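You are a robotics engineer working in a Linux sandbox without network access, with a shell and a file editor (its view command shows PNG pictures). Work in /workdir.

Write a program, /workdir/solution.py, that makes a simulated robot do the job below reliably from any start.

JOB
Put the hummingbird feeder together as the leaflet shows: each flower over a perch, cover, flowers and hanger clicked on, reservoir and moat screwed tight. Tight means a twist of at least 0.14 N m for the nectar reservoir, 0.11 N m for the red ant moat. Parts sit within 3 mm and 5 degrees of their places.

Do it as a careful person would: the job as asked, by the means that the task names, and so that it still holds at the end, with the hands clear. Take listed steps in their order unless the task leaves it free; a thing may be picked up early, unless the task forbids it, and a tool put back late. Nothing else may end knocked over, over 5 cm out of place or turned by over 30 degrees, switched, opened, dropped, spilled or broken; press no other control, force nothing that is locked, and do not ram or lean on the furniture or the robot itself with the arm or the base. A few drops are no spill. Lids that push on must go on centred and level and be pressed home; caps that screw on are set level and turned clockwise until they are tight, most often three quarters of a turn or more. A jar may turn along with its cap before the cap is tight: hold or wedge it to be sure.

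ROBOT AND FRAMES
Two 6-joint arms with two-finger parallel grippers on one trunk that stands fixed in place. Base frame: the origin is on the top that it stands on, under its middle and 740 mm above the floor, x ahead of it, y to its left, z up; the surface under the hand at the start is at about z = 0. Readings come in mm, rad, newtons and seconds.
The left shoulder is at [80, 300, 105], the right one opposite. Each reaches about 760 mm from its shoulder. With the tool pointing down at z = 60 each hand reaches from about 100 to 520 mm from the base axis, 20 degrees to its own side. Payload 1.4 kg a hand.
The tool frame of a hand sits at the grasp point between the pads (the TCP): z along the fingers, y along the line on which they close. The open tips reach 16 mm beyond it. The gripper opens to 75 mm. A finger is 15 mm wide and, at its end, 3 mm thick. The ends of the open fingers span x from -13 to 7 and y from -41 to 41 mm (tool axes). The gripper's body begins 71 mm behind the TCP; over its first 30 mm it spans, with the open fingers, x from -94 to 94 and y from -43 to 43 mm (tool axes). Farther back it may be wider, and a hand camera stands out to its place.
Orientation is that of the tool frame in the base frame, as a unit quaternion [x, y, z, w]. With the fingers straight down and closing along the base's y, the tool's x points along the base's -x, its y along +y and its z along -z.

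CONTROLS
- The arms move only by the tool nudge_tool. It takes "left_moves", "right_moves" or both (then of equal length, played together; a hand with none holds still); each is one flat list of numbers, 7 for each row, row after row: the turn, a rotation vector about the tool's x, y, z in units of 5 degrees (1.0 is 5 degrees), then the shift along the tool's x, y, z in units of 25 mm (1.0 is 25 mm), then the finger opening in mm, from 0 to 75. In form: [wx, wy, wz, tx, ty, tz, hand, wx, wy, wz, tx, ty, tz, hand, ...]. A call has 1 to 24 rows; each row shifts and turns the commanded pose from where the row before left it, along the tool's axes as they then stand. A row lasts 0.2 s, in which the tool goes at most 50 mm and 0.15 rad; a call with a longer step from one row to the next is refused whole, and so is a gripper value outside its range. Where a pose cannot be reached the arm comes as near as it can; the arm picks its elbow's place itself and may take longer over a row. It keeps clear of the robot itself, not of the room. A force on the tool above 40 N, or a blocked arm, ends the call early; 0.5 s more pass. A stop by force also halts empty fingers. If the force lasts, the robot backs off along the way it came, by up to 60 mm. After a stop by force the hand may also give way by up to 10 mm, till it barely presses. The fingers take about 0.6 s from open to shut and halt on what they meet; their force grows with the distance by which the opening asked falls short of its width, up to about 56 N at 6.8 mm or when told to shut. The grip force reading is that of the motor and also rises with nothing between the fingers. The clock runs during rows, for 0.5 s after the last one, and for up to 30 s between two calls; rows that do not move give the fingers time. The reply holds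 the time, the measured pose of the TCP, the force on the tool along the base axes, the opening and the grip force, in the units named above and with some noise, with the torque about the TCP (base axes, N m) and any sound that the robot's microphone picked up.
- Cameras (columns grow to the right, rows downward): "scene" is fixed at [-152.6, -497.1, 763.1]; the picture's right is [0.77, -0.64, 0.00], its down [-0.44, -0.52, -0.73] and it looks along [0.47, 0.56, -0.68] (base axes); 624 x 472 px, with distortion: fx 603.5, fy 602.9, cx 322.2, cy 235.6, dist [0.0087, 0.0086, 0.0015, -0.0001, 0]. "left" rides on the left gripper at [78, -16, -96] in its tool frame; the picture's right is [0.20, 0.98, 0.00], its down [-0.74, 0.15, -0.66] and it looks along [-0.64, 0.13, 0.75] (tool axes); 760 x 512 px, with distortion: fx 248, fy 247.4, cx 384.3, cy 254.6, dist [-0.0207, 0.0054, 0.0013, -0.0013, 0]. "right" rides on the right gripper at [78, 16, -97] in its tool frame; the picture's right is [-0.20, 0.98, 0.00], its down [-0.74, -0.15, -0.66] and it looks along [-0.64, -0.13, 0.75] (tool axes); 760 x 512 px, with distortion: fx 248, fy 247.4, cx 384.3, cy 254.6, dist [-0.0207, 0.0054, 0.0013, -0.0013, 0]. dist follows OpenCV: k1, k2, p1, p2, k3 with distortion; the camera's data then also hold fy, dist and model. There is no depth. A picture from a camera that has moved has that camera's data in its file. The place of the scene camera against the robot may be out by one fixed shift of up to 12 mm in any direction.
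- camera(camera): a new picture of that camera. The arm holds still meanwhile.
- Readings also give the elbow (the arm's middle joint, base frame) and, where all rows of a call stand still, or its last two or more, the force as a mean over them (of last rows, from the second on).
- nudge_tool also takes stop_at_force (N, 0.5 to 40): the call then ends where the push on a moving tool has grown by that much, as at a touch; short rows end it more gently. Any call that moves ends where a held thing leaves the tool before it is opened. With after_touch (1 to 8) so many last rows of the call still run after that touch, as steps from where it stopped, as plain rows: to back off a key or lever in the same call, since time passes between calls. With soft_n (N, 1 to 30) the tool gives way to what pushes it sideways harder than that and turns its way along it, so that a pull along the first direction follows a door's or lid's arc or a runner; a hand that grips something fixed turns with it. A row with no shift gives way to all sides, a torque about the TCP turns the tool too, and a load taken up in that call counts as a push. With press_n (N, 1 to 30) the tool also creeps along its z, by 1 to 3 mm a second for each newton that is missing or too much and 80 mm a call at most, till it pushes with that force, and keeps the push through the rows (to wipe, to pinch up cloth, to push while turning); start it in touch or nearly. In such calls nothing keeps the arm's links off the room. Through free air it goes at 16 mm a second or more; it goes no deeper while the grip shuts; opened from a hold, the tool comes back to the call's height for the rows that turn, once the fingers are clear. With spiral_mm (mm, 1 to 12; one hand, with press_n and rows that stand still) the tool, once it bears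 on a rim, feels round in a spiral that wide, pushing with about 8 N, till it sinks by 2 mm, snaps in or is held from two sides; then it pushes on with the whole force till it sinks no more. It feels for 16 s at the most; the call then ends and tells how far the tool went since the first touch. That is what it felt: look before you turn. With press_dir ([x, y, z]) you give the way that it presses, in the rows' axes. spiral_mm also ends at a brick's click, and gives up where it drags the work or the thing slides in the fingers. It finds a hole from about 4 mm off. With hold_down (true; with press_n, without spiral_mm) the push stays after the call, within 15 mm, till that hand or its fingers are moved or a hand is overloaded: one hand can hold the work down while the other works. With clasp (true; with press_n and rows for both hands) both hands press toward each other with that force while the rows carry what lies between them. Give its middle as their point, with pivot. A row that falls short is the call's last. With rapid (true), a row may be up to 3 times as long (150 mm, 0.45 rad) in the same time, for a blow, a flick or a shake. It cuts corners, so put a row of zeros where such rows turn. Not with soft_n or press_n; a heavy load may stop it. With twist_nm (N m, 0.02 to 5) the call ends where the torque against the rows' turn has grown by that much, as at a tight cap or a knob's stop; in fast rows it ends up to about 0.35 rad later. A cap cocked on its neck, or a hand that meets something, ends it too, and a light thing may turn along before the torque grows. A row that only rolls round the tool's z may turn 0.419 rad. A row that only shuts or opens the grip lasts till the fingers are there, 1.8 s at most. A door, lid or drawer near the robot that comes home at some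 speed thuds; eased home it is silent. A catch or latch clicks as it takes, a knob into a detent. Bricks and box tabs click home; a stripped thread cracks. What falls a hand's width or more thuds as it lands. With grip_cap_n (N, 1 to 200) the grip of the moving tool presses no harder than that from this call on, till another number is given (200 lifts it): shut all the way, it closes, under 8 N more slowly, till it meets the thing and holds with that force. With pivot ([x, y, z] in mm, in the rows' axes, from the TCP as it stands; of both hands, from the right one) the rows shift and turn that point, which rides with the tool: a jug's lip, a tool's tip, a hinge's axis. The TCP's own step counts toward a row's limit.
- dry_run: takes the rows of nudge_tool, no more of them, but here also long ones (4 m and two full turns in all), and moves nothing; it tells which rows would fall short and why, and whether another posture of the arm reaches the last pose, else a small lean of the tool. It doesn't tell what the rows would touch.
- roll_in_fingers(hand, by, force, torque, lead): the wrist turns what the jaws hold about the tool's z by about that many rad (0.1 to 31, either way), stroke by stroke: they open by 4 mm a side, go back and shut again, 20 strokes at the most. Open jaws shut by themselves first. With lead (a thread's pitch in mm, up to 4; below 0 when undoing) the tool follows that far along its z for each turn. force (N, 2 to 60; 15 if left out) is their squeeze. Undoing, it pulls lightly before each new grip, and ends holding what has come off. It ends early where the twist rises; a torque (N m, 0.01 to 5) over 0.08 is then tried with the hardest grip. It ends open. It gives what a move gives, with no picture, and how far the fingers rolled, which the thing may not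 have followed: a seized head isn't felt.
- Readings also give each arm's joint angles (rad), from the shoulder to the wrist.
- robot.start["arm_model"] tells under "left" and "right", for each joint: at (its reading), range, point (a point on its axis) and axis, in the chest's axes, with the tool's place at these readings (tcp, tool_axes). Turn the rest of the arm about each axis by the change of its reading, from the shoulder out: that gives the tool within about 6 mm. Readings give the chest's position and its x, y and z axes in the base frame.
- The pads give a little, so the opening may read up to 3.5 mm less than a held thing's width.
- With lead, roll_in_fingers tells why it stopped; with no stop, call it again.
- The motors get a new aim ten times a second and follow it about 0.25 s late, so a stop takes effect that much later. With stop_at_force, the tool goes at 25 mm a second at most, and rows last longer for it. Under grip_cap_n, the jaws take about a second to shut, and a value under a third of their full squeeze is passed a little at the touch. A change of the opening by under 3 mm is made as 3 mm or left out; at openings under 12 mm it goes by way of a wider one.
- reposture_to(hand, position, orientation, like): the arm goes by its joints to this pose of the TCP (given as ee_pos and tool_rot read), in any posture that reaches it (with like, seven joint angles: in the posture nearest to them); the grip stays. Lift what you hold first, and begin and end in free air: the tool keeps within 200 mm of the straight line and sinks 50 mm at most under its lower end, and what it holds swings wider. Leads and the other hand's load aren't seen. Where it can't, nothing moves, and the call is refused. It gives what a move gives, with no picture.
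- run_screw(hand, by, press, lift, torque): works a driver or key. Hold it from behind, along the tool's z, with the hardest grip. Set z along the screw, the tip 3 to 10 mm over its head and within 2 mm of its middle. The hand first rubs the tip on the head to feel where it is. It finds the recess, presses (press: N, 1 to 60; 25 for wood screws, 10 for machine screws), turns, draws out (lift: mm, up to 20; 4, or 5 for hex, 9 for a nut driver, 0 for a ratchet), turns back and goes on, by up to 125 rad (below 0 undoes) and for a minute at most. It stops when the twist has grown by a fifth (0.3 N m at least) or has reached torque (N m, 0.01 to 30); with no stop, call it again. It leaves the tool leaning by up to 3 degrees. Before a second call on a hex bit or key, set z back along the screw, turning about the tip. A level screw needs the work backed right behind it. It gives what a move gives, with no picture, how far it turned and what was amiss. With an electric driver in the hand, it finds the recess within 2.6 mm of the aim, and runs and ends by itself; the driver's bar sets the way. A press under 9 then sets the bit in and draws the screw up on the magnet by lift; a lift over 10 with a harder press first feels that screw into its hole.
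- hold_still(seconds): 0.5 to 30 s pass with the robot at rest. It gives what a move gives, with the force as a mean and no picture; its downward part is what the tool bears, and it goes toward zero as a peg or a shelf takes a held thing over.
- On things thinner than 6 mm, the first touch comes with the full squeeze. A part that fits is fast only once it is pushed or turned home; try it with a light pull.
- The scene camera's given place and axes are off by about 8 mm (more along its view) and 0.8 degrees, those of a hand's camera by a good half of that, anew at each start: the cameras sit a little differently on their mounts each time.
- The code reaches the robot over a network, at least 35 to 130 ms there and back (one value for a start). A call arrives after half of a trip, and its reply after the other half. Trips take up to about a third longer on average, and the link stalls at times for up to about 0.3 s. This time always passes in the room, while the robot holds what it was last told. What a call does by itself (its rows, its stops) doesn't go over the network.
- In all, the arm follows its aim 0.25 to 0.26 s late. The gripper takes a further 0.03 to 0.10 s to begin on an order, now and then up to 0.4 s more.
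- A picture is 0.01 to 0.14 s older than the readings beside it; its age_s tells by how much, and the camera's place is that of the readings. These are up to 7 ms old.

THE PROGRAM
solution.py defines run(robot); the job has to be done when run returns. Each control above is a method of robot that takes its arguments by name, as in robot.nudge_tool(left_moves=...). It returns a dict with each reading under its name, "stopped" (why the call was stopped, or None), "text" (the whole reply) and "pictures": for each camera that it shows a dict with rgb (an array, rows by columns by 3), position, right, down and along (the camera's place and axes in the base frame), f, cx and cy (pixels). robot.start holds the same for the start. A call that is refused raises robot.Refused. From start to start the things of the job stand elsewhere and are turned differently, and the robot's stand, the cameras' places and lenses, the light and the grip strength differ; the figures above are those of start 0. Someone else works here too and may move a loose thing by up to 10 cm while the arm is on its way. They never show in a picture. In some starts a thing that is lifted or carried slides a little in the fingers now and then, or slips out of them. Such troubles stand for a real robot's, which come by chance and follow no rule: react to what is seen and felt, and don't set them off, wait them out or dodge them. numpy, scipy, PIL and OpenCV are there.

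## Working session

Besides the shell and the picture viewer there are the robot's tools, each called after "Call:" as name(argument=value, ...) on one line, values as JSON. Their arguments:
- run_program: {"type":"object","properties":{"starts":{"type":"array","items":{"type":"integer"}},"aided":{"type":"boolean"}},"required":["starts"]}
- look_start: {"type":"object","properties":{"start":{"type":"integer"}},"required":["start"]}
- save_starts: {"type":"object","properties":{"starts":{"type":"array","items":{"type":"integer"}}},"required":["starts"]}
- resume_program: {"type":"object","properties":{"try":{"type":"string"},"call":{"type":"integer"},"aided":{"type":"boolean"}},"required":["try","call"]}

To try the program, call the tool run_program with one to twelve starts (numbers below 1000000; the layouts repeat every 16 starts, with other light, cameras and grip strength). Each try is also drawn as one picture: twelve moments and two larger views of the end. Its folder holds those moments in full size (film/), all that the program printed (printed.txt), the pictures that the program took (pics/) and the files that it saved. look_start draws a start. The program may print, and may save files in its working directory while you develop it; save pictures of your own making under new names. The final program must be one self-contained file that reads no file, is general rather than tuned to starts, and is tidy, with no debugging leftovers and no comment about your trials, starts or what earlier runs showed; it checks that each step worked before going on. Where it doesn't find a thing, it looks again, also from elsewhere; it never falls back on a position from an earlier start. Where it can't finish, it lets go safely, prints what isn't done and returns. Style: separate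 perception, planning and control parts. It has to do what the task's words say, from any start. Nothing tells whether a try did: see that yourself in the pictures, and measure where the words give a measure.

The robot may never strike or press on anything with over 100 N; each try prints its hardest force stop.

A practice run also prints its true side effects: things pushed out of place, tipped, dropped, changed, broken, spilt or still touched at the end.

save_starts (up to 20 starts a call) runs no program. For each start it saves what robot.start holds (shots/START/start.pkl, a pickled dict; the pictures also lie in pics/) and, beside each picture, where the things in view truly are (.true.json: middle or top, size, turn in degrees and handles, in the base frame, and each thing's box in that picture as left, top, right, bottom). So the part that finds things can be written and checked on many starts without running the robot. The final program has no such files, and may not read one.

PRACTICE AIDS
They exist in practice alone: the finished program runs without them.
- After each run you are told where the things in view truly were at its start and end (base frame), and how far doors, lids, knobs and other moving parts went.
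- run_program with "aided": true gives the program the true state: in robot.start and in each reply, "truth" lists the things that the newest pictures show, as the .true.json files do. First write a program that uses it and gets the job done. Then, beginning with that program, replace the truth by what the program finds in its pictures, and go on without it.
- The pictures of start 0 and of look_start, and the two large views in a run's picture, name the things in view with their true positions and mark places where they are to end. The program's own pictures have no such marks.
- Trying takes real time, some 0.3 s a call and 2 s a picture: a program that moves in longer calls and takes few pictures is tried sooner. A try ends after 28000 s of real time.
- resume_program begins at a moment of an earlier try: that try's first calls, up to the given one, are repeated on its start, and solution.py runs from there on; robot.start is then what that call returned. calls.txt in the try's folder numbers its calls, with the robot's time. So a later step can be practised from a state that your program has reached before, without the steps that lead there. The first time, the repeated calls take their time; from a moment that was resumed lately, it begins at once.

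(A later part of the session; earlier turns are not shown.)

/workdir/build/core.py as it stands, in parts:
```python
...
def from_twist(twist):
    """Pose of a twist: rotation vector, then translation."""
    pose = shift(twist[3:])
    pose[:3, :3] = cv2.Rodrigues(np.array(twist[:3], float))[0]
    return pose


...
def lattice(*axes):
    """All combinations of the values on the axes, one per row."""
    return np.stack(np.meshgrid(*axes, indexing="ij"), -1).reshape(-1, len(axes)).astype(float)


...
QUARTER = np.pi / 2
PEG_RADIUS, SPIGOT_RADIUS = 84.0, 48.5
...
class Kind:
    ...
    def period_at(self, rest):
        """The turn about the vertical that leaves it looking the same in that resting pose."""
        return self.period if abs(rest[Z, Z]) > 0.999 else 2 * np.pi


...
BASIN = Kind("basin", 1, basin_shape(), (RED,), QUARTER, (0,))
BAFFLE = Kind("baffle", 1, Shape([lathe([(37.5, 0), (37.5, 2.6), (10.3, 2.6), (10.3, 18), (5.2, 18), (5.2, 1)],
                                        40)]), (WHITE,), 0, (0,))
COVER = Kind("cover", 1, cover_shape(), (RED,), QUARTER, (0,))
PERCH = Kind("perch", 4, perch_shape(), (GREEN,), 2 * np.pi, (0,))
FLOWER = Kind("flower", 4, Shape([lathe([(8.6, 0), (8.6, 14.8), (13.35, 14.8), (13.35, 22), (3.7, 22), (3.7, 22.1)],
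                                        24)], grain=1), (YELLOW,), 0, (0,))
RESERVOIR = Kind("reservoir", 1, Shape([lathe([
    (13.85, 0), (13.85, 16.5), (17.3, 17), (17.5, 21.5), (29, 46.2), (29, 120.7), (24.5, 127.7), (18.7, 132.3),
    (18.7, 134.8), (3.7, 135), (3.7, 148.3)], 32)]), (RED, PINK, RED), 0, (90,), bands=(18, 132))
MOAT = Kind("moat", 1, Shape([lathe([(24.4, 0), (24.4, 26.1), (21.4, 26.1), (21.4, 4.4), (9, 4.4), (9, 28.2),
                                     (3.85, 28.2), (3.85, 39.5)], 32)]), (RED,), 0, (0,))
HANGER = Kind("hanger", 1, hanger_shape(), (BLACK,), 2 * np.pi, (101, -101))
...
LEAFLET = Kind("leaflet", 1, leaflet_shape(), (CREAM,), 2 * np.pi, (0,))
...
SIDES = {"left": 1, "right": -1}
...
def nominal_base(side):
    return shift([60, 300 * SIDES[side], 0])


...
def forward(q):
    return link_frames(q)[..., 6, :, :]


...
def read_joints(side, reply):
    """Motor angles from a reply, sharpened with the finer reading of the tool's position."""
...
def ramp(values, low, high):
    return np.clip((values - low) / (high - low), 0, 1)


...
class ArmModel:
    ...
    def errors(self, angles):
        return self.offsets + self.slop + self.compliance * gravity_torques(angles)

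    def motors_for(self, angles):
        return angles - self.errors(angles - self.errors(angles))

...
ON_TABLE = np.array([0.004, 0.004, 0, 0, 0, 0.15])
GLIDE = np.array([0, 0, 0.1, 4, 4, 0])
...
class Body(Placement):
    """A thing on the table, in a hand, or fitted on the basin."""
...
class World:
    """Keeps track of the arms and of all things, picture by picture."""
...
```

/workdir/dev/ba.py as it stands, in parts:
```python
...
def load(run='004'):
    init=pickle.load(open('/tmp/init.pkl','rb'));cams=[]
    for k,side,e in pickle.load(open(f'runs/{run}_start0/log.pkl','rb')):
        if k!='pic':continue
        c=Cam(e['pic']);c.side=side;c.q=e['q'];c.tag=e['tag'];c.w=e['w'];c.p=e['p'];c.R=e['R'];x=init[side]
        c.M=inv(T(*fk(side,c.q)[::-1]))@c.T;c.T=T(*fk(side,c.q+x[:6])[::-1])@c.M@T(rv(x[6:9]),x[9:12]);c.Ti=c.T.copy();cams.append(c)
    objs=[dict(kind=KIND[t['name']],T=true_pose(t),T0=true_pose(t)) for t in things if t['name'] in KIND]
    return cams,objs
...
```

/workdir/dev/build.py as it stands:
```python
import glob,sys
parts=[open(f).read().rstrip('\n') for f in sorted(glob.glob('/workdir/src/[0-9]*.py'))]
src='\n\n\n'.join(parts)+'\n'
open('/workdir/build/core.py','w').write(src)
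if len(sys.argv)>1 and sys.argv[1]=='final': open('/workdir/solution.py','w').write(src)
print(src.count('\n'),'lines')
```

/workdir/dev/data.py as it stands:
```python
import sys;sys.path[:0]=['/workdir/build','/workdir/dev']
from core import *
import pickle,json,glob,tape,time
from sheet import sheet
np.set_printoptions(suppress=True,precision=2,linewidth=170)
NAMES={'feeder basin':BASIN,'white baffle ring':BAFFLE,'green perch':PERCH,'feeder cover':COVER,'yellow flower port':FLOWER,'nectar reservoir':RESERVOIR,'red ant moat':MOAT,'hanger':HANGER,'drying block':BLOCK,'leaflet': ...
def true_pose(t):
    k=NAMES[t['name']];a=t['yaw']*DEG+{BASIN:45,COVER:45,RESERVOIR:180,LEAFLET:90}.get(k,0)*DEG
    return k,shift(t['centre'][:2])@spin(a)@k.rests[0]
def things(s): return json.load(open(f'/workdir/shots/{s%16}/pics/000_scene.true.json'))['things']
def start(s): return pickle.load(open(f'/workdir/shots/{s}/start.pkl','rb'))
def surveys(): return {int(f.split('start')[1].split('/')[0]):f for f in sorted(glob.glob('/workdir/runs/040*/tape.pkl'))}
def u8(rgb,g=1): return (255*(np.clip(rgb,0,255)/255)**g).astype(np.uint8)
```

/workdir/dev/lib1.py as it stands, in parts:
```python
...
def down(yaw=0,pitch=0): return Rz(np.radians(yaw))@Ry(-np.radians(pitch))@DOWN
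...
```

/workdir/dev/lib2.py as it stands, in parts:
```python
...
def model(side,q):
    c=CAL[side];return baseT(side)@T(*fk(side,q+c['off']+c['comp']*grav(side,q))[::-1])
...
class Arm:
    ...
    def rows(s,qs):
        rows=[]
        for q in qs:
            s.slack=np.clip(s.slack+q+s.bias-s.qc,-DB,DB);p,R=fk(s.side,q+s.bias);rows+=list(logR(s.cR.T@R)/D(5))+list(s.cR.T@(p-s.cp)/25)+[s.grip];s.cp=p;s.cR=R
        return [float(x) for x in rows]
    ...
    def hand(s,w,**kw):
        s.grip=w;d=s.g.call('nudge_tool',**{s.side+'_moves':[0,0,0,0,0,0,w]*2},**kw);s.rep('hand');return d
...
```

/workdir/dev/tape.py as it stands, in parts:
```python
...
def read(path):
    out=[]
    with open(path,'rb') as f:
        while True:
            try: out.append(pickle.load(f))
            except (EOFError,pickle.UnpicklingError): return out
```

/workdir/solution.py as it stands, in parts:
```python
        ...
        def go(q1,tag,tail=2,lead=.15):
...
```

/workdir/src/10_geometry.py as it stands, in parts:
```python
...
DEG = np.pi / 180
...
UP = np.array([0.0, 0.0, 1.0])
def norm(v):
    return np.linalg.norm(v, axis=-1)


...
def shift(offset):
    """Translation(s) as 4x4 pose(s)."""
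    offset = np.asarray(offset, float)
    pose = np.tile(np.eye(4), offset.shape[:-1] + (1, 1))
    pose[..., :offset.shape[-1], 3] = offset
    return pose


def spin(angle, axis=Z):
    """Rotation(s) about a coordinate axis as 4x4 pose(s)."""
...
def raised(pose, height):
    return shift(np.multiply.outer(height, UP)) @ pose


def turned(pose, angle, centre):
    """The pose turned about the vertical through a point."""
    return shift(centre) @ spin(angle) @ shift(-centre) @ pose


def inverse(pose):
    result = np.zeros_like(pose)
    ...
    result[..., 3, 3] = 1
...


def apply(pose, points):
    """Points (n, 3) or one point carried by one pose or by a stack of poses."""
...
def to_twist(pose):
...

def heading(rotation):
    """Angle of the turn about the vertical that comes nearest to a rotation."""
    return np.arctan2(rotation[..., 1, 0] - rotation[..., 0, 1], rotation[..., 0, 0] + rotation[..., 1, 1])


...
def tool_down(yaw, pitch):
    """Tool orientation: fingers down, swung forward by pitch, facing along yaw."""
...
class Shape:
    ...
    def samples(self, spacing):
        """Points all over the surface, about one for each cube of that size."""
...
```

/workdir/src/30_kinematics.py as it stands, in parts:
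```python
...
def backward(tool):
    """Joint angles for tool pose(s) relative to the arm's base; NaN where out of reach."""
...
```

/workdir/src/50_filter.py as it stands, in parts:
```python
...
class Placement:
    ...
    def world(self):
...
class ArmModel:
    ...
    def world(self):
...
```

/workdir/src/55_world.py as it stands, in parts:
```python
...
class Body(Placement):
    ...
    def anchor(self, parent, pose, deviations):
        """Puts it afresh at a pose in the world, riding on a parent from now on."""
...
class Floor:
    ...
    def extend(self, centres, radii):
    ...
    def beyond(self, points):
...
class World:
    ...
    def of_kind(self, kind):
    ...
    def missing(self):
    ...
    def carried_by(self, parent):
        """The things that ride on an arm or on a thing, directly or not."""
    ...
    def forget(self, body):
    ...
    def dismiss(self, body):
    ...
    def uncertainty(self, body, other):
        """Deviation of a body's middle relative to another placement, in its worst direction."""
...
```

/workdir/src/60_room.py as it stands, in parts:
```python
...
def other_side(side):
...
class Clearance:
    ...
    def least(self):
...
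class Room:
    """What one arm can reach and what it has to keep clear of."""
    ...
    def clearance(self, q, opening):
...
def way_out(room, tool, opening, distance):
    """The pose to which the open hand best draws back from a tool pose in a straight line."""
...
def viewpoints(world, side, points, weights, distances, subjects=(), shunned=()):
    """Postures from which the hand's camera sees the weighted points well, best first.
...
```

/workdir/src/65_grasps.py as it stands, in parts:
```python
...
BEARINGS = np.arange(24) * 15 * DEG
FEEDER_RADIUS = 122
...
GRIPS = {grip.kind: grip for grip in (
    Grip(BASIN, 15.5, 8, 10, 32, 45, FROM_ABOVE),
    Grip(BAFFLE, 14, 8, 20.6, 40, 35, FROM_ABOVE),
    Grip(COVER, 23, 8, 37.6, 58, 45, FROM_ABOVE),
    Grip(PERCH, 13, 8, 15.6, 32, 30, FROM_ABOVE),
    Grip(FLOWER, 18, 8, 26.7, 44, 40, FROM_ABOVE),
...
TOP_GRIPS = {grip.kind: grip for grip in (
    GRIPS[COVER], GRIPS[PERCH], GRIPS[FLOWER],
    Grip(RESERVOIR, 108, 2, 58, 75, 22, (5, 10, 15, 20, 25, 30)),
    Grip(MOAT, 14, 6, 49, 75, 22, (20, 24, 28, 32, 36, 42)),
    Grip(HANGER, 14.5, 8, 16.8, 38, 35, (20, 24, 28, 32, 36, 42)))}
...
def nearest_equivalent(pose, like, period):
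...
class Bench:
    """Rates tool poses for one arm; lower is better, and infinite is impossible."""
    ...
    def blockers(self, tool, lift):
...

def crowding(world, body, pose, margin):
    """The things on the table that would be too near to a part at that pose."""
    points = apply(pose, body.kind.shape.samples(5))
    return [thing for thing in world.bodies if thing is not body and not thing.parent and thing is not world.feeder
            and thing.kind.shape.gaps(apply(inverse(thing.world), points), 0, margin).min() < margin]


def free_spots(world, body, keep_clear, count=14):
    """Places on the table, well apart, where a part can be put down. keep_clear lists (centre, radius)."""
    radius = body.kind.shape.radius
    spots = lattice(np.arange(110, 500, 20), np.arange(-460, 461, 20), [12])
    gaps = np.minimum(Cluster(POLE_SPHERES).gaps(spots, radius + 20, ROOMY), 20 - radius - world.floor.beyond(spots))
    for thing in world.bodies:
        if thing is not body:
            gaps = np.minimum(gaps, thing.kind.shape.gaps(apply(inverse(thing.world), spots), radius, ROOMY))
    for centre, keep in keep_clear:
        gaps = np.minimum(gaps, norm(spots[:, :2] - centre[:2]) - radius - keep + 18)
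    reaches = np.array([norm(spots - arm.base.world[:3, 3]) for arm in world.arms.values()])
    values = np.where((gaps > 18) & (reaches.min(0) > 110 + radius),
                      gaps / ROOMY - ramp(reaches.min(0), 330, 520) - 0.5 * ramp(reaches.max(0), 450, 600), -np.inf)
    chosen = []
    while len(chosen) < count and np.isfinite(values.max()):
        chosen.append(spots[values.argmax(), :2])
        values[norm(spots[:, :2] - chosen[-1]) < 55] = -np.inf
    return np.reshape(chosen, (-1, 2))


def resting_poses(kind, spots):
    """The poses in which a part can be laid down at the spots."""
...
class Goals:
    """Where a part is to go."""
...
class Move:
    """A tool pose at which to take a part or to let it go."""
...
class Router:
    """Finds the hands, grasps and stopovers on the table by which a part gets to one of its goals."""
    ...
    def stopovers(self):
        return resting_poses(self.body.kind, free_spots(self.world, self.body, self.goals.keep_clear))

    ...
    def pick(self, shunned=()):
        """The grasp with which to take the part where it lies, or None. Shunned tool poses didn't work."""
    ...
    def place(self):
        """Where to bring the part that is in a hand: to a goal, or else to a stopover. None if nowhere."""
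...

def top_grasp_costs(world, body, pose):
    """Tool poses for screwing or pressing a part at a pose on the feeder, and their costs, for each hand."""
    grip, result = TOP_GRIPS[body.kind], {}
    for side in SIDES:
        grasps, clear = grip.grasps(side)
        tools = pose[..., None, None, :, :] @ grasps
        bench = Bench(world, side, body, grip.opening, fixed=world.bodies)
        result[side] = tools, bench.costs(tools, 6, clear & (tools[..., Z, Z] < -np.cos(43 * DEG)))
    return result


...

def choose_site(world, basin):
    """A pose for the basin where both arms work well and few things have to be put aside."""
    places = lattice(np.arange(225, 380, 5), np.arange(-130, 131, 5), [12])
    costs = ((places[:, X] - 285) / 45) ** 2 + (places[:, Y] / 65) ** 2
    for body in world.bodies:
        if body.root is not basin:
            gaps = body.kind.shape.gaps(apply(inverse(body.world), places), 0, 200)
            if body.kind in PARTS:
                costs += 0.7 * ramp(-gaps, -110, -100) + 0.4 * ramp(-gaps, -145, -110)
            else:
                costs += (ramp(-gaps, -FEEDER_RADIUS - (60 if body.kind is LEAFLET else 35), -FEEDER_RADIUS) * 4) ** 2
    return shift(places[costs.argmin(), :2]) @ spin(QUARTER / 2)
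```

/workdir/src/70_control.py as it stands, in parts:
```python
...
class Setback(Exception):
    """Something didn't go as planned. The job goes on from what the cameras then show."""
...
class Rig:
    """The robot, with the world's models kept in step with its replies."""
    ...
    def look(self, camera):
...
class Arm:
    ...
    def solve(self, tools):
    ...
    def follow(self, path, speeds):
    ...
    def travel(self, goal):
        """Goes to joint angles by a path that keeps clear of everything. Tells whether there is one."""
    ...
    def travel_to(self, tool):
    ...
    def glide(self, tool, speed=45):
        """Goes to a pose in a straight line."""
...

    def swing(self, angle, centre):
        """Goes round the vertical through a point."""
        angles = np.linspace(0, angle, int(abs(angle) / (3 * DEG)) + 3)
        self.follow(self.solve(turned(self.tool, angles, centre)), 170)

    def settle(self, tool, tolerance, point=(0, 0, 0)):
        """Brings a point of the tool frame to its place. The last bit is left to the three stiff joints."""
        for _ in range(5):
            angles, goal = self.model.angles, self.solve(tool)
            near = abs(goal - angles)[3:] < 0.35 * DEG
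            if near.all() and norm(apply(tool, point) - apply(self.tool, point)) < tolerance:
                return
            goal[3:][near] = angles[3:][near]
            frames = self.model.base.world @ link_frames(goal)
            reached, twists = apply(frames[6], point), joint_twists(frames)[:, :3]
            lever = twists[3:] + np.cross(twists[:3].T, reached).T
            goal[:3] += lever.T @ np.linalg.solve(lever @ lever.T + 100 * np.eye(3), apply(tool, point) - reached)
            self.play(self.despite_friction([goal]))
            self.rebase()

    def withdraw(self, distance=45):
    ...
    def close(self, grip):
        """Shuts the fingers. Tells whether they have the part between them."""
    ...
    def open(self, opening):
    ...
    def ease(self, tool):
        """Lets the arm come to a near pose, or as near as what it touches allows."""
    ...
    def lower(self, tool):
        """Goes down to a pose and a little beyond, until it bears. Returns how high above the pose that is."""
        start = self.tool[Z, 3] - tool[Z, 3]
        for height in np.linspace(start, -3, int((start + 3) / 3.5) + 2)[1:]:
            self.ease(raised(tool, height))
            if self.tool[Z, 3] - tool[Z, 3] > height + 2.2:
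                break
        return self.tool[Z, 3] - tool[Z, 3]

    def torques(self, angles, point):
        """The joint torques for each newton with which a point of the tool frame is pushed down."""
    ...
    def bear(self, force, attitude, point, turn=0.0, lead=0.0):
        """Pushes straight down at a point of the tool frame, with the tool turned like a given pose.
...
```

```bash
cd /workdir && python3 - <<'E'
p='src/70_control.py';s=open(p).read()
a=s.index('    def swing(');b=s.index('    def settle(')
s=s[:a]+'''    def swing(self, tool, angle, centre):
        """Comes to a pose through an angle round the vertical through a point."""
        self.follow(self.solve(turned(tool, np.linspace(-angle, 0, int(abs(angle) / (3 * DEG)) + 3), centre)), 200)

'''+s[b:]
s=s.replace('''        """Goes down to a pose and a little beyond, until it bears. Returns how high above the pose that is."""
        start = self.tool[Z, 3] - tool[Z, 3]
        for height in np.linspace(start, -3, int((start + 3) / 3.5) + 2)[1:]:
            self.ease(raised(tool, height))
            if self.tool[Z, 3] - tool[Z, 3] > height + 2.2:
                break
        return self.tool[Z, 3] - tool[Z, 3]
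''','''        """Goes down to a pose and a little beyond, until it bears. Returns how high above the pose that is."""
        height = self.tool[Z, 3] - tool[Z, 3]
        for asked in np.linspace(height, -2.5, max(int((height + 2.5) / 3.5), 0) + 2)[1:]:
            self.ease(raised(tool, asked))
            height = self.tool[Z, 3] - tool[Z, 3]
            if height > asked + 2.2:
                break
        return height
''')
open(p,'w').write(s)
p='src/65_grasps.py';s=open(p).read()
s=s.replace("    GRIPS[COVER], GRIPS[PERCH], GRIPS[FLOWER],\n","    GRIPS[BAFFLE], GRIPS[COVER], GRIPS[PERCH], GRIPS[FLOWER],\n")
open(p,'w').write(s)
E
cat > src/80_task.py <<'E'
# ======================================================================================
# The task: looking, handling parts, and the steps of the leaflet
# ======================================================================================

# Postures for a first look round: the arm's turn inward, the hand's reach and height, its pitch and its turn inward.
SURVEY = ((12, 230, 200, 20, -45), (0, 270, 250, 38, 0), (48, 250, 220, 28, 12), (58, 190, 160, 5, 35),
          (25, 190, 150, 12, -80), (0, 205, 185, 15, 0))
JUST_GRASPED = np.array([0.02, 0.03, 0.04, 1.2, 0.3, 0.8])
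JUST_LET_GO = np.array([0.04, 0.04, 0.06, 1.5, 1.5, 2])
SEATED = np.array([0.005, 0.005, 0.02, 0.25, 0.25, 0.3])
SNUG_TWIST, TIGHT_TWIST = 0.22, 0.3  # as read at the wrist, friction included


class Scout:
    """Moves the hands' cameras to where they are needed."""

    def __init__(self, rig):
        self.rig, self.world, self.arms = rig, rig.world, rig.arms

    def park(self, side):
        arm = self.arms[side]
        if norm((arm.model.angles - PARKED) * JOINT_REACH) > 30:
            arm.travel(PARKED)

    def survey(self):
        for side, arm in self.arms.items():
            for pan, reach, height, pitch, yaw in SURVEY:
                inward = -SIDES[side] * DEG
                if arm.travel(backward(spin(pan * inward) @ shift([reach, 0, height])
                                       @ tool_down(yaw * inward, pitch * DEG))):
                    self.rig.look(side)
        self.rig.look("scene")
        for _ in range(6):
            if self.world.missing():
                self.search(self.world.missing())

    def look_at(self, points, weights, distances, subjects=(), shunned=(), sides=SIDES):
        """Takes a picture of some points with a free hand. Returns its side, or None if no hand can."""
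        options = [(value, side, q) for side in sides if not self.arms[side].held
                   for value, q in viewpoints(self.world, side, points, weights, distances, subjects, shunned)]
        for _, side, q in sorted(options, key=lambda option: -option[0]):
            if self.arms[side].travel(q):
                self.rig.look(side)
                return side
        return None

    def look_at_part(self, body, shunned=(), sides=SIDES):
        points = apply(body.world, body.kind.shape.samples(body.kind.shape.radius // 2))
        nearest = 110 + 1.2 * min(body.kind.shape.radius, 100)
        return self.look_at(points, np.ones(len(points)), (nearest, 2.2 * nearest), [body], shunned, sides)

    def make_out(self, body):
        """Looks at a thing from up to three places until it shows plainly. Tells whether it did."""
        tried = []
        for _ in range(3):
            side = self.look_at_part(body, tried)
            if body not in self.world.bodies or side is None:
                return False
            if body.seen and body.confirmed and body.turn_known:
                return True
            tried.append(self.world.cameras[side].world[:3, 3])
        return False

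    def search(self, kinds):
        """Looks for things of these kinds where one was glimpsed, or else where no camera has looked yet."""
        lead = next((body for body in self.world.bodies if body.kind in kinds and not body.confirmed), None)
        if lead is None:
            self.look_at(self.world.floor.places, self.world.floor.interest, (230, 480))
        elif not self.make_out(lead) and lead in self.world.bodies and lead.kind is not LEAFLET:
            self.world.dismiss(lead)

    def find(self, kind):
        """The parts of a kind that lie about. Searches until there is one."""
        for _ in range(6):
            found = [body for body in self.world.of_kind(kind) if body.confirmed and not body.parent]
            if found:
                return found
            self.search([kind])
        raise Setback(f"no {kind.name} in sight")


class Handler:
    """Takes parts, carries them and puts them down."""

    def __init__(self, rig, scout):
        self.rig, self.world, self.arms, self.scout = rig, rig.world, rig.arms, scout
        self.failed_grasps = []

    def free_hands(self, but, keep_clear):
        """Puts down what a hand holds, unless it is of one kind, and opens fingers that were left shut."""
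        for arm in self.arms.values():
            if arm.held and arm.held.kind is not but:
                self.stow(arm.held, keep_clear)
            elif not arm.held and arm.opening == 0:
                self.let_go(arm, min(arm.model.width + 20, 75))

    def let_go(self, arm, opening):
        arm.open(opening)
        arm.withdraw()
        self.rig.look(arm.side)

    def approach(self, body, move, hover, grip):
        """Brings the open fingers round a part, with a look on the way. Returns the tool pose."""
        arm, planned = self.arms[move.side], body.world
        self.scout.park(other_side(move.side))
        arm.opening = grip.opening
        arm.travel_to(hover)
        self.rig.look(move.side)
        if body not in self.world.bodies:
            raise Setback(f"the {body.kind.name} isn't where it was")
        if not (body.seen and body.turn_known) and (body.root is body or body.absent):
            self.failed_grasps.append((move.side, move.tool))
            if not self.scout.make_out(body) and body in self.world.bodies and not body.parent:
                self.world.dismiss(body)
            raise Setback(f"the {body.kind.name} didn't show plainly")
        motion = nearest_equivalent(body.world, planned, body.kind.period) @ inverse(planned)
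        tool = motion @ move.tool
        if not alike(tool, move.tool, 20, 12 * DEG) or not is_clear(self.world, move.side, body, tool, grip.opening):
            raise Setback(f"the {body.kind.name} lies otherwise than was thought")
        if not alike(motion @ hover, arm.tool, 3, 3 * DEG):
            arm.glide(motion @ hover)
        arm.glide(tool)
        arm.settle(tool, 1, grip.depth * UP)
        return tool

    def take(self, body, move):
        arm, grip = self.arms[move.side], GRIPS[body.kind]
        tool = self.approach(body, move, raised(move.tool, move.lift), grip)
        if not arm.close(grip):
            self.failed_grasps.append((move.side, tool))
            raise Setback(f"the fingers missed the {body.kind.name}")
        pose = inverse(arm.tool) @ body.world
        pose[Y, 3] -= apply(pose, grip.height * UP)[Y]
        body.unsettled = False
        body.anchor(arm.model, arm.tool @ pose, JUST_GRASPED)
        arm.glide(raised(tool, move.lift))
        self.rig.look(move.side)

    def bring(self, body, goals, fixed=()):
        """Gets a part into a hand that can set it on one of its goals. Returns that move."""
        for _ in range(12):
            if body not in self.world.bodies:
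                raise Setback(f"the {body.kind.name} isn't where it was")
            router, held = Router(self.world, body, goals, fixed), isinstance(body.parent, ArmModel)
            move = router.place() if held else router.pick(self.failed_grasps)
            if move is None:
                raise Setback(f"no way to move the {body.kind.name}")
            if held and move.goal is not None:
                return move
            if held:
                self.set_down(body, move)
            elif move.blockers:
                self.stow(move.blockers[0], [*goals.keep_clear, (body.middle, body.kind.shape.radius + 70)],
                          (*fixed, body))
            else:
                self.take(body, move)
        raise Setback(f"the {body.kind.name} doesn't get nearer to its place")

    def set_down(self, body, move):
        arm, pose = self.arms[move.side], move.tool @ body.pose
        self.scout.park(other_side(move.side))
        arm.travel_to(raised(move.tool, move.lift))
        self.rig.look(move.side)
        pose = nearest_equivalent(pose, move.tool @ body.pose, body.kind.period)
        tool = pose @ inverse(body.pose)
        if crowding(self.world, body, pose, 3) or not is_clear(self.world, move.side, body, tool, arm.model.width):
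            raise Setback(f"the place for the {body.kind.name} isn't free")
        arm.glide(raised(tool, 4))
        arm.ease(raised(tool, arm.lower(tool)))
        body.anchor(None, pose, ON_TABLE + GLIDE)
        self.let_go(arm, GRIPS[body.kind].opening)

    def stow(self, body, keep_clear, fixed=()):
        """Puts a part out of the way. keep_clear lists circles (centre, radius)."""
        poses = resting_poses(body.kind, free_spots(self.world, body, keep_clear, 5))
        if len(fixed) > 3 or not len(poses):
            raise Setback(f"no room to put the {body.kind.name} aside")
        self.set_down(body, self.bring(body, Goals(poses, lift=35, keep_clear=keep_clear), fixed))


@dataclass(frozen=True, eq=False)
class Step:
    """A step of the leaflet: how the parts of a kind go onto their host."""
    kind: Kind
    host: Kind
    seat: tuple           # where its foot ends in the host's frame; four of a kind sit a quarter turn apart
    entry: float          # the height over the seat at which it meets its host
    rest: float           # the height at which it rests until it is pressed or screwed down
    steepness: float      # the most that the tool may lean as it is put on, in degrees
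    period: float = 0     # the turn that is as good as none; 0 if any turn will do
    push: float = 0       # the hardest press
    clicks: bool = False
    lead: float = 0       # the pitch of its thread

    @property
    def seats(self):
        return spin(np.arange(self.kind.count) * QUARTER) @ shift(self.seat)

    @property
    def engaged(self):
        """The height under which it can't be standing on the rim."""
        return (self.entry + self.rest) / 2

    def seat_of(self, body):
        """The seat that a part on its host is nearest to, in the host's frame."""
        return self.seats[norm(self.seats[:, :3, 3] - body.pose[:3, 3]).argmin()]


STEPS = (
    Step(BAFFLE, BASIN, (0, 0, 4.3), entry=15.5, rest=0, steepness=40, push=5),
    Step(COVER, BASIN, (0, 0, 19), entry=7, rest=1.5, steepness=30, period=QUARTER, push=35, clicks=True),
    Step(PERCH, BASIN, (PEG_RADIUS, 0, 4.3), entry=16.5, rest=0, steepness=40, period=2 * np.pi, push=14),
    Step(FLOWER, COVER, (SPIGOT_RADIUS, 0, 11.2), entry=11, rest=2, steepness=30, push=32, clicks=True),
    Step(RESERVOIR, COVER, (0, 0, 13), entry=16, rest=5.5, steepness=100, lead=2.75),
    Step(MOAT, RESERVOIR, (0, 0, 137), entry=11.5, rest=4, steepness=45, lead=1.33),
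    Step(HANGER, MOAT, (0, 0, 28), entry=11.5, rest=1.5, steepness=100, push=29, clicks=True))


class Defeat(Exception):
    """A step keeps going wrong."""


class Job:
    """Works through the leaflet."""

    def __init__(self, robot):
        self.rig = Rig(robot)
        self.world, self.arms = self.rig.world, self.rig.arms
        self.scout = Scout(self.rig)
        self.handler = Handler(self.rig, self.scout)
        self.site, self.surveyed, self.reviewed = None, False, False

    def run(self):
        try:
            self.persist(self.look_round)
            self.persist(self.place_basin)
            for step in STEPS:
                self.persist(self.advance, step)
            self.persist(self.review)
            print("The feeder is put together.")
        except Defeat as reason:
            left = [step.kind.name for step in STEPS if not self.is_done(step)]
            print(f"Giving up: {reason}. Not done: {', '.join(left) or 'the last check'}.")
        self.stand_down()

    def persist(self, action, *arguments, patience=16):
        """Repeats an action until it reports that it is done."""
        reason = "no progress"
        for _ in range(3 * patience):
            try:
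                if action(*arguments):
                    return
            except Setback as setback:
                print(f"Trying again: {setback}.")
                reason, patience = setback, patience - 1
                if not patience:
                    break
        raise Defeat(reason)

    @property
    def keep_clear(self):
        centre = self.world.feeder.world if self.world.feeder else self.site
        return [] if centre is None else [(centre[:3, 3], FEEDER_RADIUS + 15)]

    def stand_down(self):
        """Leaves both hands empty, open and away from the work."""
        for _ in range(4):
            try:
                self.handler.free_hands(None, self.keep_clear)
                for side in SIDES:
                    self.scout.park(side)
                return
            except Setback as setback:
                print(f"Trying again: {setback}.")
        print("The hands couldn't be cleared.")

    def look_round(self):
        if not self.surveyed:
            self.scout.survey()
            self.surveyed = True
        return True

    def place_basin(self):
        """Stands the basin where both arms can work on it."""
        if not self.world.feeder:
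            self.handler.free_hands(BASIN, self.keep_clear)
            basin = self.in_hand() or self.scout.find(BASIN)[0]
            if self.site is None:
                self.site = choose_site(self.world, basin)
            self.handler.set_down(basin, self.handler.bring(basin, Goals(self.site[None], keep_clear=self.keep_clear)))
            if basin.seen and norm((basin.world - self.site)[:3, 3]) < 20:
                self.world.feeder = basin
        return bool(self.world.feeder)

    # The steps

    def in_hand(self):
        return next((arm.held for arm in self.arms.values() if arm.held), None)

    def on_feeder(self, kind):
        return [body for body in self.world.of_kind(kind) if isinstance(body.parent, Body)]

    def host_of(self, step):
        return self.world.feeder if step.host is BASIN else self.on_feeder(step.host)[0]

    def is_done(self, step):
        return sum(body.fast and not body.unsettled for body in self.on_feeder(step.kind)) == step.kind.count

    def advance(self, step):
        """Does the next thing that a step needs. Tells whether the step is done."""
        if self.is_done(step):
            return True
        self.handler.free_hands(step.kind, self.keep_clear)
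        body = self.in_hand() or next((body for body in self.on_feeder(step.kind) if body.unsettled or not body.fast),
                                      None)
        if body is None or body is self.in_hand() or body.unsettled and not self.examine(step, body):
            seats, goals = self.goals_for(step)
            body = body or self.choose(step, goals)
            move = self.handler.bring(body, goals)
            self.put_on(step, body, move, seats[move.goal])
        elif step.lead and not body.fast:
            self.screw(step, body)
        elif not body.fast:
            self.press_again(step, body)
        return False

    def goals_for(self, step):
        """The step's free seats in the host's frame, and the same as goals for the planner."""
        taken = [body.pose[:3, 3] for body in self.on_feeder(step.kind) if not body.unsettled]
        seats = np.array([seat for seat in step.seats if all(norm(seat[:3, 3] - place) > 20 for place in taken)])
        costs = 0.0
        if step.kind is HANGER:
            seats = seats @ spin(BEARINGS)
            costs = press_costs(self.world, HANGER, self.host_of(step).world @ seats)
        return seats, Goals(raised(self.host_of(step).world @ seats, step.rest), costs, step.entry - step.rest + 16,
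                            step.steepness * DEG, self.keep_clear)

    def choose(self, step, goals):
        """The loose part of the step's kind that is easiest to bring."""
        def cost(body):
            move = Router(self.world, body, goals).pick(self.handler.failed_grasps)
            return move.cost if move else np.inf
        found = self.scout.find(step.kind)
        return min(found, key=cost) if len(found) > 1 else found[0]

    def put_on(self, step, body, move, seat):
        """Lines the part in the hand up with its seat, lowers it, presses it if it can, and lets it go."""
        arm, host, other = self.arms[move.side], self.host_of(step), other_side(move.side)
        cameras = [move.side]

        def tool_at(height):
            pose = nearest_equivalent(host.world @ seat, move.tool @ body.pose, step.period)
            return raised(pose, height) @ inverse(body.pose)
        self.scout.park(other)
        arm.travel_to(raised(move.tool, move.lift))
        self.rig.look(move.side)
        for attempt in range(4):
            if other not in cameras and (attempt or step.kind.count == 1 and step.kind is not BAFFLE
                                         or self.world.uncertainty(body, host) > 0.9):
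                cameras += filter(None, [self.scout.look_at_part(body, sides=[other])])
            for _ in range(4):
                tool, foot = tool_at(step.entry + 3.5), body.pose[:3, 3]
                if not alike(tool_at(step.rest), move.tool, 20, 12 * DEG) or not is_clear(
                        self.world, move.side, body, tool_at(step.rest), arm.model.width):
                    raise Setback(f"the {body.kind.name} or the feeder has shifted")
                lined_up = alike(tool, arm.tool, 1.5, 1.5 * DEG)
                if not lined_up:
                    arm.glide(tool, 30)
                arm.settle(tool, 0.35, foot)
                if lined_up:
                    break
                for camera in cameras:
                    self.rig.look(camera)
            tool = tool_at(step.rest)
            height = step.rest + arm.lower(tool)
            if height < step.engaged:
                break
            arm.glide(tool_at(step.entry + 8), 30)
            self.rig.look(move.side)
        else:
            self.handler.stow(body, self.keep_clear)
            raise Setback(f"the {body.kind.name} wouldn't go onto its seat")
        if step.push and tool[Z, Z] < -np.cos(46 * DEG):
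            self.press(step, arm, body, tool, GRIPS[body.kind])
            height = 0 if body.fast else min(height, step.rest)
        arm.ease(tool_at(height))
        pose = tool_at(max(height, 0)) @ body.pose
        body.unsettled = True
        body.anchor(host, pose, JUST_LET_GO)
        self.handler.let_go(arm, GRIPS[body.kind].opening)

    def press(self, step, arm, body, tool, grip):
        """Presses harder and harder, until the part clicks or the step's limit is reached."""
        self.rig.heard = ""
        for force in np.arange(5, step.push + 1, 3):
            arm.bear(force, tool, grip.depth * UP)
            if step.clicks and "snap" in self.rig.heard:
                body.fast = True
                break

    def examine(self, step, body):
        """Measures a part that was let go on the feeder. Tells whether it is on a seat."""
        if not body.seen and not self.scout.make_out(body) and body.absent:
            self.world.forget(body)
            raise Setback(f"the {body.kind.name} is no longer on the feeder")
        seat = nearest_equivalent(step.seat_of(body), body.pose, step.period)
        misfit = inverse(seat) @ body.pose
        sideways, height, turn = norm(misfit[:2, 3]), misfit[Z, 3], heading(misfit)
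        if step.lead:
            body.fast &= height < 2
        elif not step.clicks:
            body.fast = height < 1.8 and abs(turn) < 3 * DEG
        if not body.fast and (sideways > 2.5 or height > step.engaged):
            return False
        body.unsettled = False
        body.anchor(body.parent, body.parent.world @ raised(seat, 0 if body.fast else max(height, 0)) @ spin(turn),
                    SEATED if body.fast else 3 * SEATED)
        return True

    def grasp_on_top(self, body, move):
        """Brings the open fingers round a part on the feeder. Returns the tool pose."""
        if move is None:
            raise Setback(f"no way to get at the {body.kind.name} from above")
        grip = TOP_GRIPS[body.kind]
        hover = way_out(Room(self.world, move.side, other_parked=True), move.tool, grip.opening, 40)
        return self.handler.approach(body, move, hover, grip)

    def press_again(self, step, body):
        """Takes a part that sits on its seat from above, sets it straight and presses it home."""
        move, grip = plan_press(self.world, body), TOP_GRIPS[body.kind]
        tool = self.grasp_on_top(body, move)
        arm = self.arms[move.side]
        if not arm.close(grip):
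            raise Setback(f"the fingers missed the {body.kind.name}")
        turn = heading(inverse(body.pose) @ nearest_equivalent(step.seat_of(body), body.pose, step.period))
        tool = turned(tool, turn, body.world[:3, 3])
        arm.ease(tool)
        self.press(step, arm, body, tool, grip)
        arm.ease(raised(tool, -step.rest * body.fast))
        body.unsettled = True
        body.anchor(body.parent, body.world @ spin(turn), JUST_LET_GO)
        self.handler.let_go(arm, grip.opening)

    def screw(self, step, body):
        """Turns a part clockwise, stroke by stroke, until it is tight.

        The hand presses the feeder onto the table, whose friction then holds it against the twist.
        """
        (centre, radius), = self.keep_clear
        for thing in filter(is_loose, list(self.world.bodies)):
            if norm(apply(thing.world, thing.kind.shape.vertices)[:, :2] - centre[:2]).min() < radius - 8:
                self.handler.stow(thing, self.keep_clear)
        (move, arc), grip = plan_stroke(self.world, body), TOP_GRIPS[body.kind]
        tool = self.grasp_on_top(body, move)
        arm, grasp, point = self.arms[move.side], inverse(body.world) @ tool, grip.depth * UP
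        parts, snug = int(np.ceil(arc / (35 * DEG))), False
        for _ in range(int((step.rest / step.lead + 2) * 2 * np.pi / arc) + 1):
            if not arm.close(grip):
                raise Setback(f"the fingers missed the {body.kind.name}")
            axis, swept, along = body.world[:3, 3], 0, 0
            arm.bear(4, tool, point)
            while swept < arc - 1e-6 and not body.fast:
                arm.bear(7 if snug else 4, turned(tool, -swept, axis), point, -arc / parts, 0 if snug else step.lead)
                body.fast = snug and arm.twist > TIGHT_TWIST
                swept, along = swept + arc / parts, along + arc / parts * (snug + (arm.twist > SNUG_TWIST)) / 2
                snug = arm.twist > SNUG_TWIST
            arm.bear(0, turned(tool, -swept, axis), point)
            self.note_stroke(step, body, swept - along, along)
            if body.fast:
                body.unsettled = True
                body.anchor(body.parent, body.world, JUST_LET_GO)
                self.handler.let_go(arm, grip.opening)
                self.scout.look_at_part(body)
                return
            arm.open(grip.opening)
            self.rig.look(move.side)
            tool = nearest_equivalent(body.world, tool @ inverse(grasp), 0) @ grasp
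            arm.swing(tool, swept, body.world[:3, 3])
            arm.settle(tool, 1.5, point)
        raise Setback(f"the {body.kind.name} doesn't get tight")

    def note_stroke(self, step, body, screwed, along):
        """Expects the part to have gone down its thread, and the feeder to have turned along."""
        sunk = min(screwed * step.lead / (2 * np.pi), max(body.pose[Z, 3] - step.seat[Z], 0))
        body.anchor(body.parent, raised(body.world, -sunk), 2 * SEATED)
        feeder = self.world.feeder
        feeder.anchor(None, feeder.world @ spin(-along), ON_TABLE + [0, 0, 0.03 + min(along, 0.2), 3, 3, 0])

    def review(self):
        """Measures once more how the perches stand, since only friction holds them."""
        step = next(step for step in STEPS if step.kind is PERCH)
        if not self.reviewed:
            self.reviewed = True
            for body in self.on_feeder(PERCH):
                body.unsettled, body.seen = True, False
                body.anchor(body.parent, body.world, SEATED + [0, 0, 0.06, 0, 0, 1])
        return self.advance(step)


def run(robot):
    Job(robot).run()
E
python3 - <<'E'
p='/workdir/src/65_grasps.py';s=open(p).read()
a=s.index('def top_grasp_costs');b=s.index('def choose_site')
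s=s[:a]+'''def top_grasp_costs(world, kind, poses, body=None):
    """Tool poses for screwing or pressing a part at poses on the feeder, and their costs, for each hand."""
    grip, result = TOP_GRIPS[kind], {}
    for side in SIDES:
        grasps, clear = grip.grasps(side)
        tools = poses[..., None, None, :, :] @ grasps
        bench = Bench(world, side, body or world.of_kind(kind)[0], grip.opening, fixed=world.bodies)
        result[side] = tools, bench.costs(tools, 6, clear & (tools[..., Z, Z] < -np.cos(43 * DEG)))
    return result


def press_costs(world, kind, poses):
    """For each pose, the cost of the best grasp for pressing a part home there."""
    return np.min([costs.min((-2, -1)) for _, costs in top_grasp_costs(world, kind, poses).values()], 0)


def plan_press(world, body):
    """The hand and the tool pose with which to press a part home, or None."""
    options = [(costs.min(), side, tools[np.unravel_index(costs.argmin(), costs.shape)])
               for side, (tools, costs) in top_grasp_costs(world, body.kind, body.world, body).items()]
    cost, side, tool = min(options, key=lambda option: option[0])
    return Move(side, tool, 6, cost, []) if np.isfinite(cost) else None


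def plan_stroke(world, body):
    """The hand and the tool pose from which a part can be turned farthest clockwise (or None), and how far."""
    best, most = (None, 0), -np.inf
    for side, (tools, costs) in top_grasp_costs(world, body.kind, body.world, body).items():
        for first, pitch in np.argwhere(costs < 3):
            run = costs[(first - np.arange(10)) % len(BEARINGS), pitch]
            count = int(np.cumprod(run < 3).sum())
            value = count - 1 - 3 * run[:count].mean()
            if count > 2 and value > most:
                best, most = (Move(side, tools[first, pitch], 6, 0, []), (count - 1) * BEARINGS[1]), value
    return best


'''+s[b:]
s=s.replace('''def crowding(world''','''def is_clear(world, side, body, tool, opening):
    """Whether the hand can be at a tool pose without touching anything but the part."""
    room = Room(world, side, without=[body, *world.carried_by(body)], other_parked=True)
    q, spare = room.reach(tool[None])
    return spare[0] > -room.JOINT_MARGIN and room.clearance(q, opening).things.min(initial=ROOMY) > 0.3


def crowding(world''')
open(p,'w').write(s)
p='/workdir/src/10_geometry.py';s=open(p).read()
s=s.replace('''def heading(''','''def alike(a, b, distance, angle):
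    """Whether two poses differ by less than a distance and an angle."""
    twist = to_twist(inverse(a) @ b)
    return norm(twist[3:]) < distance and norm(twist[:3]) < angle


def heading(''')
open(p,'w').write(s)
E
cd /workdir; python3 dev/build.py; python3 - <<'E'
import sys;sys.path.insert(0,'/workdir/dev')
from data import *
import json
for s in range(16):
    names=[]
    T={}
    for c in('scene','left','right'):
        for t in json.load(open(f'/workdir/shots/{s}/pics/000_{c}.true.json'))['things']: T[(t['name'],tuple(t['centre']))]=t
    print(s,len(T),end='; ')
E
```

```text
2743 lines
0 16; 1 16; 2 16; 3 16; 4 16; 5 15; 6 15; 7 16; 8 16; 9 15; 10 16; 11 16; 12 16; 13 16; 14 16; 15 16; 
```

```bash
cd /workdir && cat > dev/mock.py <<'E'
import sys;sys.path.insert(0,'/workdir/dev')
from data import *
import core,collections,traceback,io,contextlib
def layout(s):
    T={}
    for c in('scene','left','right'):
        for t in json.load(open(f'/workdir/shots/{s}/pics/000_{c}.true.json'))['things']: T[(t['name'],tuple(t['centre']))]=t
    try:
        for t in json.load(open(f'/workdir/dev/extra{s}.json')): T[(t['name'],tuple(t['centre']))]=t
    except FileNotFoundError: pass
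    return [true_pose(t) for t in T.values()]
class Robot:
    class Refused(Exception): pass
    def __init__(s,k):
        s.start=start(k);s.q={x:read_joints(x,s.start) for x in SIDES};s.w=dict.fromkeys(SIDES,75.);s.calls=0;s.pics=0;s.time=0;s.heard=None;s.twist=0;s.job=None;s.worst=(99,);s.log=[];s.screwed=collections.Counter()
    def nudge_tool(s,left_moves=None,right_moves=None,**kw):
        side='left' if left_moves else 'right';rows=np.reshape(left_moves or right_moves,(-1,7));assert len(rows)<=24 and np.isfinite(rows).all()
        P=forward(s.q[side]);Q=[]
        for r in rows:
            tw=r[:6]*ROW_UNITS;assert norm(tw[:3])<=.15 and norm(tw[3:])<=50 and 0<=r[6]<=75;P=P@from_twist(tw);Q.append(backward(P));assert np.isfinite(Q[-1]).all()
        s.q[side]=Q[-1];w=s.job.world;arm=w.arms[side];tool=arm.base.world@forward(Q[-1]+arm.errors(Q[-1]))
        near=min(((norm(apply(b.world,g.height*UP)-apply(tool,g.depth*UP)),i,b,g) for i,b in enumerate(w.bodies) for G in(GRIPS,TOP_GRIPS) if (g:=G.get(b.kind))))
        if rows[-1,6]==0:
            if s.w[side]!=getattr(s,'held'+side,None): s.w[side]=near[3].width if near[0]<6 else 0;setattr(s,'held'+side,s.w[side])
        else: s.w[side]=rows[-1,6];setattr(s,'held'+side,None)
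        if len(Q)>6:
            room=Room(w,side,without=[near[2]] if near[0]<30 and not s.job.arms[side].held else []);Q=np.array(Q);c=room.clearance(Q+arm.errors(Q[-1]),s.w[side]);m=c.least[2:-4].min()
            if m<s.worst[0] and m<min(c.least[0],c.least[-1])-1: s.worst=(round(m,1),s.calls,side)
        s.calls+=1;s.time+=len(rows)*.2+.6;d=dict(stopped=None,heard=s.heard);s.heard=None
        for x,q in s.q.items():
            g=-SIDES[x];d[x+'_joint angles']=[g*q[0],q[1],0,q[2],q[3],g*q[4]+np.pi/2,g*q[5]];d[x+'_ee_pos']=(nominal_base(x)@forward(q))[:3,3];d[x+'_grip_width']=s.w[x];d[x+'_wrist_torque']=[0,0,s.twist]
        return d
def simulate(k,verbose=False):
    T=layout(k);r=Robot(k);stats=collections.Counter();times=collections.Counter()
    def observe(w,pic):
        if not w.bodies:
            for kind,P in T:
                b=Body(w.belief,kind);w.bodies.append(b);b.anchor(None,P,ON_TABLE);b.confirmed=b.turn_known=True
                w.floor.extend(apply(P,kind.shape.vertices),0 if kind is LEAFLET else 35)
        for b in w.bodies: b.seen=True
    World.observe=observe;World.uncertainty=lambda *a:.3
    def look(rig,cam): r.pics+=1;observe(rig.world,None)
    Rig.look=look
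    def bear(a,force,attitude,point,turn=0.,lead=0.):
        BEAR(a,0,attitude,point,turn,lead)
        if force>=20: a.rig.heard+='snap'
        if turn:
            key='res' if a.tool[2,3]<170 else 'moat';r.screwed[key]-=turn;a.rig.reply[a.side+'_wrist_torque']=[0,0,.4 if r.screwed[key]>{'res':2,'moat':3}[key]*2*np.pi else .05]
    Arm.bear=bear;Arm.despite_friction=lambda a,path:np.array([a.model.motors_for(q) for q in path])
    def lower(a,tool): LOWER(a,tool);a.ease(tool);return 0
    Arm.lower=lower
    ev=[]
    def wrapm(cls,name,f):
        def g(self,*a,**kw):
            if f: ev.append(f(self,*a));verbose and print(r.calls,ev[-1],file=sys.stderr)
            t=time.time()
            try: return ORIG[cls,name](self,*a,**kw)
            finally: times[name]+=time.time()-t
        ORIG.setdefault((cls,name),getattr(cls,name));setattr(cls,name,g)
    tilt=lambda m:f'{m.side[0].upper()}{np.arccos(-m.tool[2,2])/DEG:.0f}'
    wrapm(Handler,'take',lambda h,b,m:f'{b.kind.name[:3]}:{tilt(m)}');wrapm(Handler,'set_down',lambda h,b,m:f'v{tilt(m)}');wrapm(Handler,'stow',lambda h,b,*a:'STOW')
    wrapm(Job,'put_on',lambda j,st,b,m,seat:f'>{tilt(m)}');wrapm(Job,'grasp_on_top',lambda j,b,m:f'top{tilt(m) if m else None}')
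    wrapm(Router,'pick',None);wrapm(Router,'place',None);wrapm(Arm,'travel',None)
    t0=time.time();job=r.job=Job(r);out=io.StringIO()
    with contextlib.redirect_stdout(out):
        try: job.run()
        except Exception: print(traceback.format_exc()[-900:])
    msgs=collections.Counter(out.getvalue().strip().split('\n'))
    print(f'L{k} {time.time()-t0:.0f}s calls {r.calls} pics {r.pics} sim {r.time:.0f}s worst {r.worst} site {None if job.site is None else job.site[:2,3]}',{a:round(b) for a,b in times.items() if a in('pick','place','travel')});print('  ',' '.join(ev)[:700])
    for m,n in msgs.items():
        if 'put together' not in m: print('   !',n,m)
    return job
BEAR,LOWER,ORIG=Arm.bear,Arm.lower,{}
if __name__=='__main__':
    for k in map(int,sys.argv[1].split(',')): simulate(k,len(sys.argv)>2)
E
export OMP_NUM_THREADS=1; timeout 550 python3 dev/mock.py 0 2>&1 | tail -30
```

```text
L0 13s calls 14 pics 13 sim 54s worst (99,) site [270.  10.] {'travel': 11, 'pick': 2}
   STOW STOW STOW STOW STOW STOW STOW STOW STOW STOW STOW STOW STOW STOW STOW STOW
   ! 16 Trying again: no room to put the reservoir aside.
   ! 1 Giving up: no room to put the reservoir aside. Not done: baffle, cover, perch, flower, reservoir, moat, hanger.
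```

```bash
cd /workdir && python3 - <<'E'
p='/workdir/src/65_grasps.py';s=open(p).read()
a=s.index('def free_spots');b=s.index('@dataclass\nclass Goals')
s=s[:a]+'''def free_table(world, body, keep_clear):
    """A function that tells how far places on the table are from all that a part has to keep clear of."""
    cell, origin = 5, np.array([-100, -700])
    places = lattice(np.arange(170), np.arange(281)) * cell + origin
    free = world.floor.beyond(places) < 15
    bases = [(arm.base.world[:3, 3], 105) for arm in world.arms.values()]
    for centre, radius in [(np.zeros(3), 70), *bases, *keep_clear]:
        free &= norm(places - centre[:2]) > radius - 15
    free = np.pad(free.reshape(170, 281)[1:-1, 1:-1], 1)

    def cells(points):
        return tuple(np.moveaxis(np.round((points[..., :2] - origin) / cell).astype(int).clip(0, [169, 280]), -1, 0))
    for thing in world.bodies:
        if thing is not body and not isinstance(thing.parent, ArmModel):
            free[cells(apply(thing.world, thing.kind.shape.samples(4)))] = False
    distances = cell * cv2.distanceTransform(np.uint8(free), cv2.DIST_L2, 5)
    return lambda points: distances[cells(points)]


def free_poses(world, body, keep_clear, count):
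    """Poses in which a part can be laid down, at up to so many spots that lie well apart."""
    kind, spots = body.kind, lattice(np.arange(90, 540, 20), np.arange(-560, 561, 20))
    rests = np.array([spin(yaw) @ rest for rest in kind.rests
                      for yaw in np.arange(0, max(kind.period_at(rest), 1e-3), 30 * DEG)])
    outlines = apply(rests, kind.shape.samples(kind.shape.radius // 4))[..., :2]
    gaps = free_table(world, body, keep_clear)(spots[:, None, None] + outlines).min(2).clip(max=ROOMY)
    reaches = np.array([norm(spots - arm.base.world[:2, 3]) for arm in world.arms.values()])
    values = (np.where(gaps > 16, gaps / ROOMY, 0).mean(1) - ramp(reaches.min(0), 330, 520)
              - ramp(-reaches.min(0), -200, -120) - 0.5 * ramp(reaches.max(0), 450, 600))
    values[gaps.max(1) <= 16], poses = -np.inf, []
    while len(poses) < count and np.isfinite(values.max()):
        best = values.argmax()
        poses.append(shift(spots[best]) @ rests[gaps[best] > 16])
        values[norm(spots - spots[best]) < 55] = -np.inf
    return np.concatenate(poses + [rests[:0]])


'''+s[b:]
s=s.replace("return resting_poses(self.body.kind, free_spots(self.world, self.body, self.goals.keep_clear))","return free_poses(self.world, self.body, self.goals.keep_clear, 14)")
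open(p,'w').write(s)
p='/workdir/src/80_task.py';s=open(p).read()
s=s.replace("poses = resting_poses(body.kind, free_spots(self.world, body, keep_clear, 5))","poses = free_poses(self.world, body, keep_clear, 6)")
open(p,'w').write(s)
E
python3 dev/build.py; export OMP_NUM_THREADS=1; timeout 550 python3 dev/mock.py 0 2>&1 | tail -30
```

```text
2754 lines
L0 16s calls 82 pics 33 sim 202s worst (np.float64(16.8), 59, 'left') site [270.  10.] {'travel': 14, 'pick': 1, 'place': 0}
   STOW res:R0 vR0 bas:L0 vL0 baf:L20 >L20 cov:L0 >L0
   ! 1 ^^^^
   ! 1   File "/workdir/build/core.py", line 2597, in choose
   ! 1     return min(found, key=cost) if len(found) > 1 else found[0]
   ! 1            ~~~^^^^^^^^^^^^^^^^^
   ! 1   File "/workdir/build/core.py", line 2594, in cost
   ! 1     move = Router(self.world, body, goals).pick(self.handler.failed_grasps)
   ! 1   File "/workdir/dev/mock.py", line 57, in g
   ! 1     try: return ORIG[cls,name](self,*a,**kw)
   ! 1                 ~~~~~~~~~~~~~~^^^^^^^^^^^^^^
   ! 1   File "/workdir/build/core.py", line 1937, in pick
   ! 1     stopover, cost = self.best_stopover(lambda: (taking + self.handling).min((1, 2, 3)), direct.min())
   ! 1                      ~~~~~~~~~~~~~~~~~~^^^^^^^^^^^^^^^^^^^^^^^^^^^^^^^^^^^^^^^^^^^^^^^^^^^^^^^^^^^^^^^
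   ! 1   File "/workdir/build/core.py", line 1923, in best_stopover
   ! 1     self.handling[best] = self.pooled(self.grasp_costs(self.stopovers[best][None], 35))[0]
   ! 1     ~~~~~~~~~~~~~^^^^^^
   ! 1 ValueError: assignment destination is read-only
```

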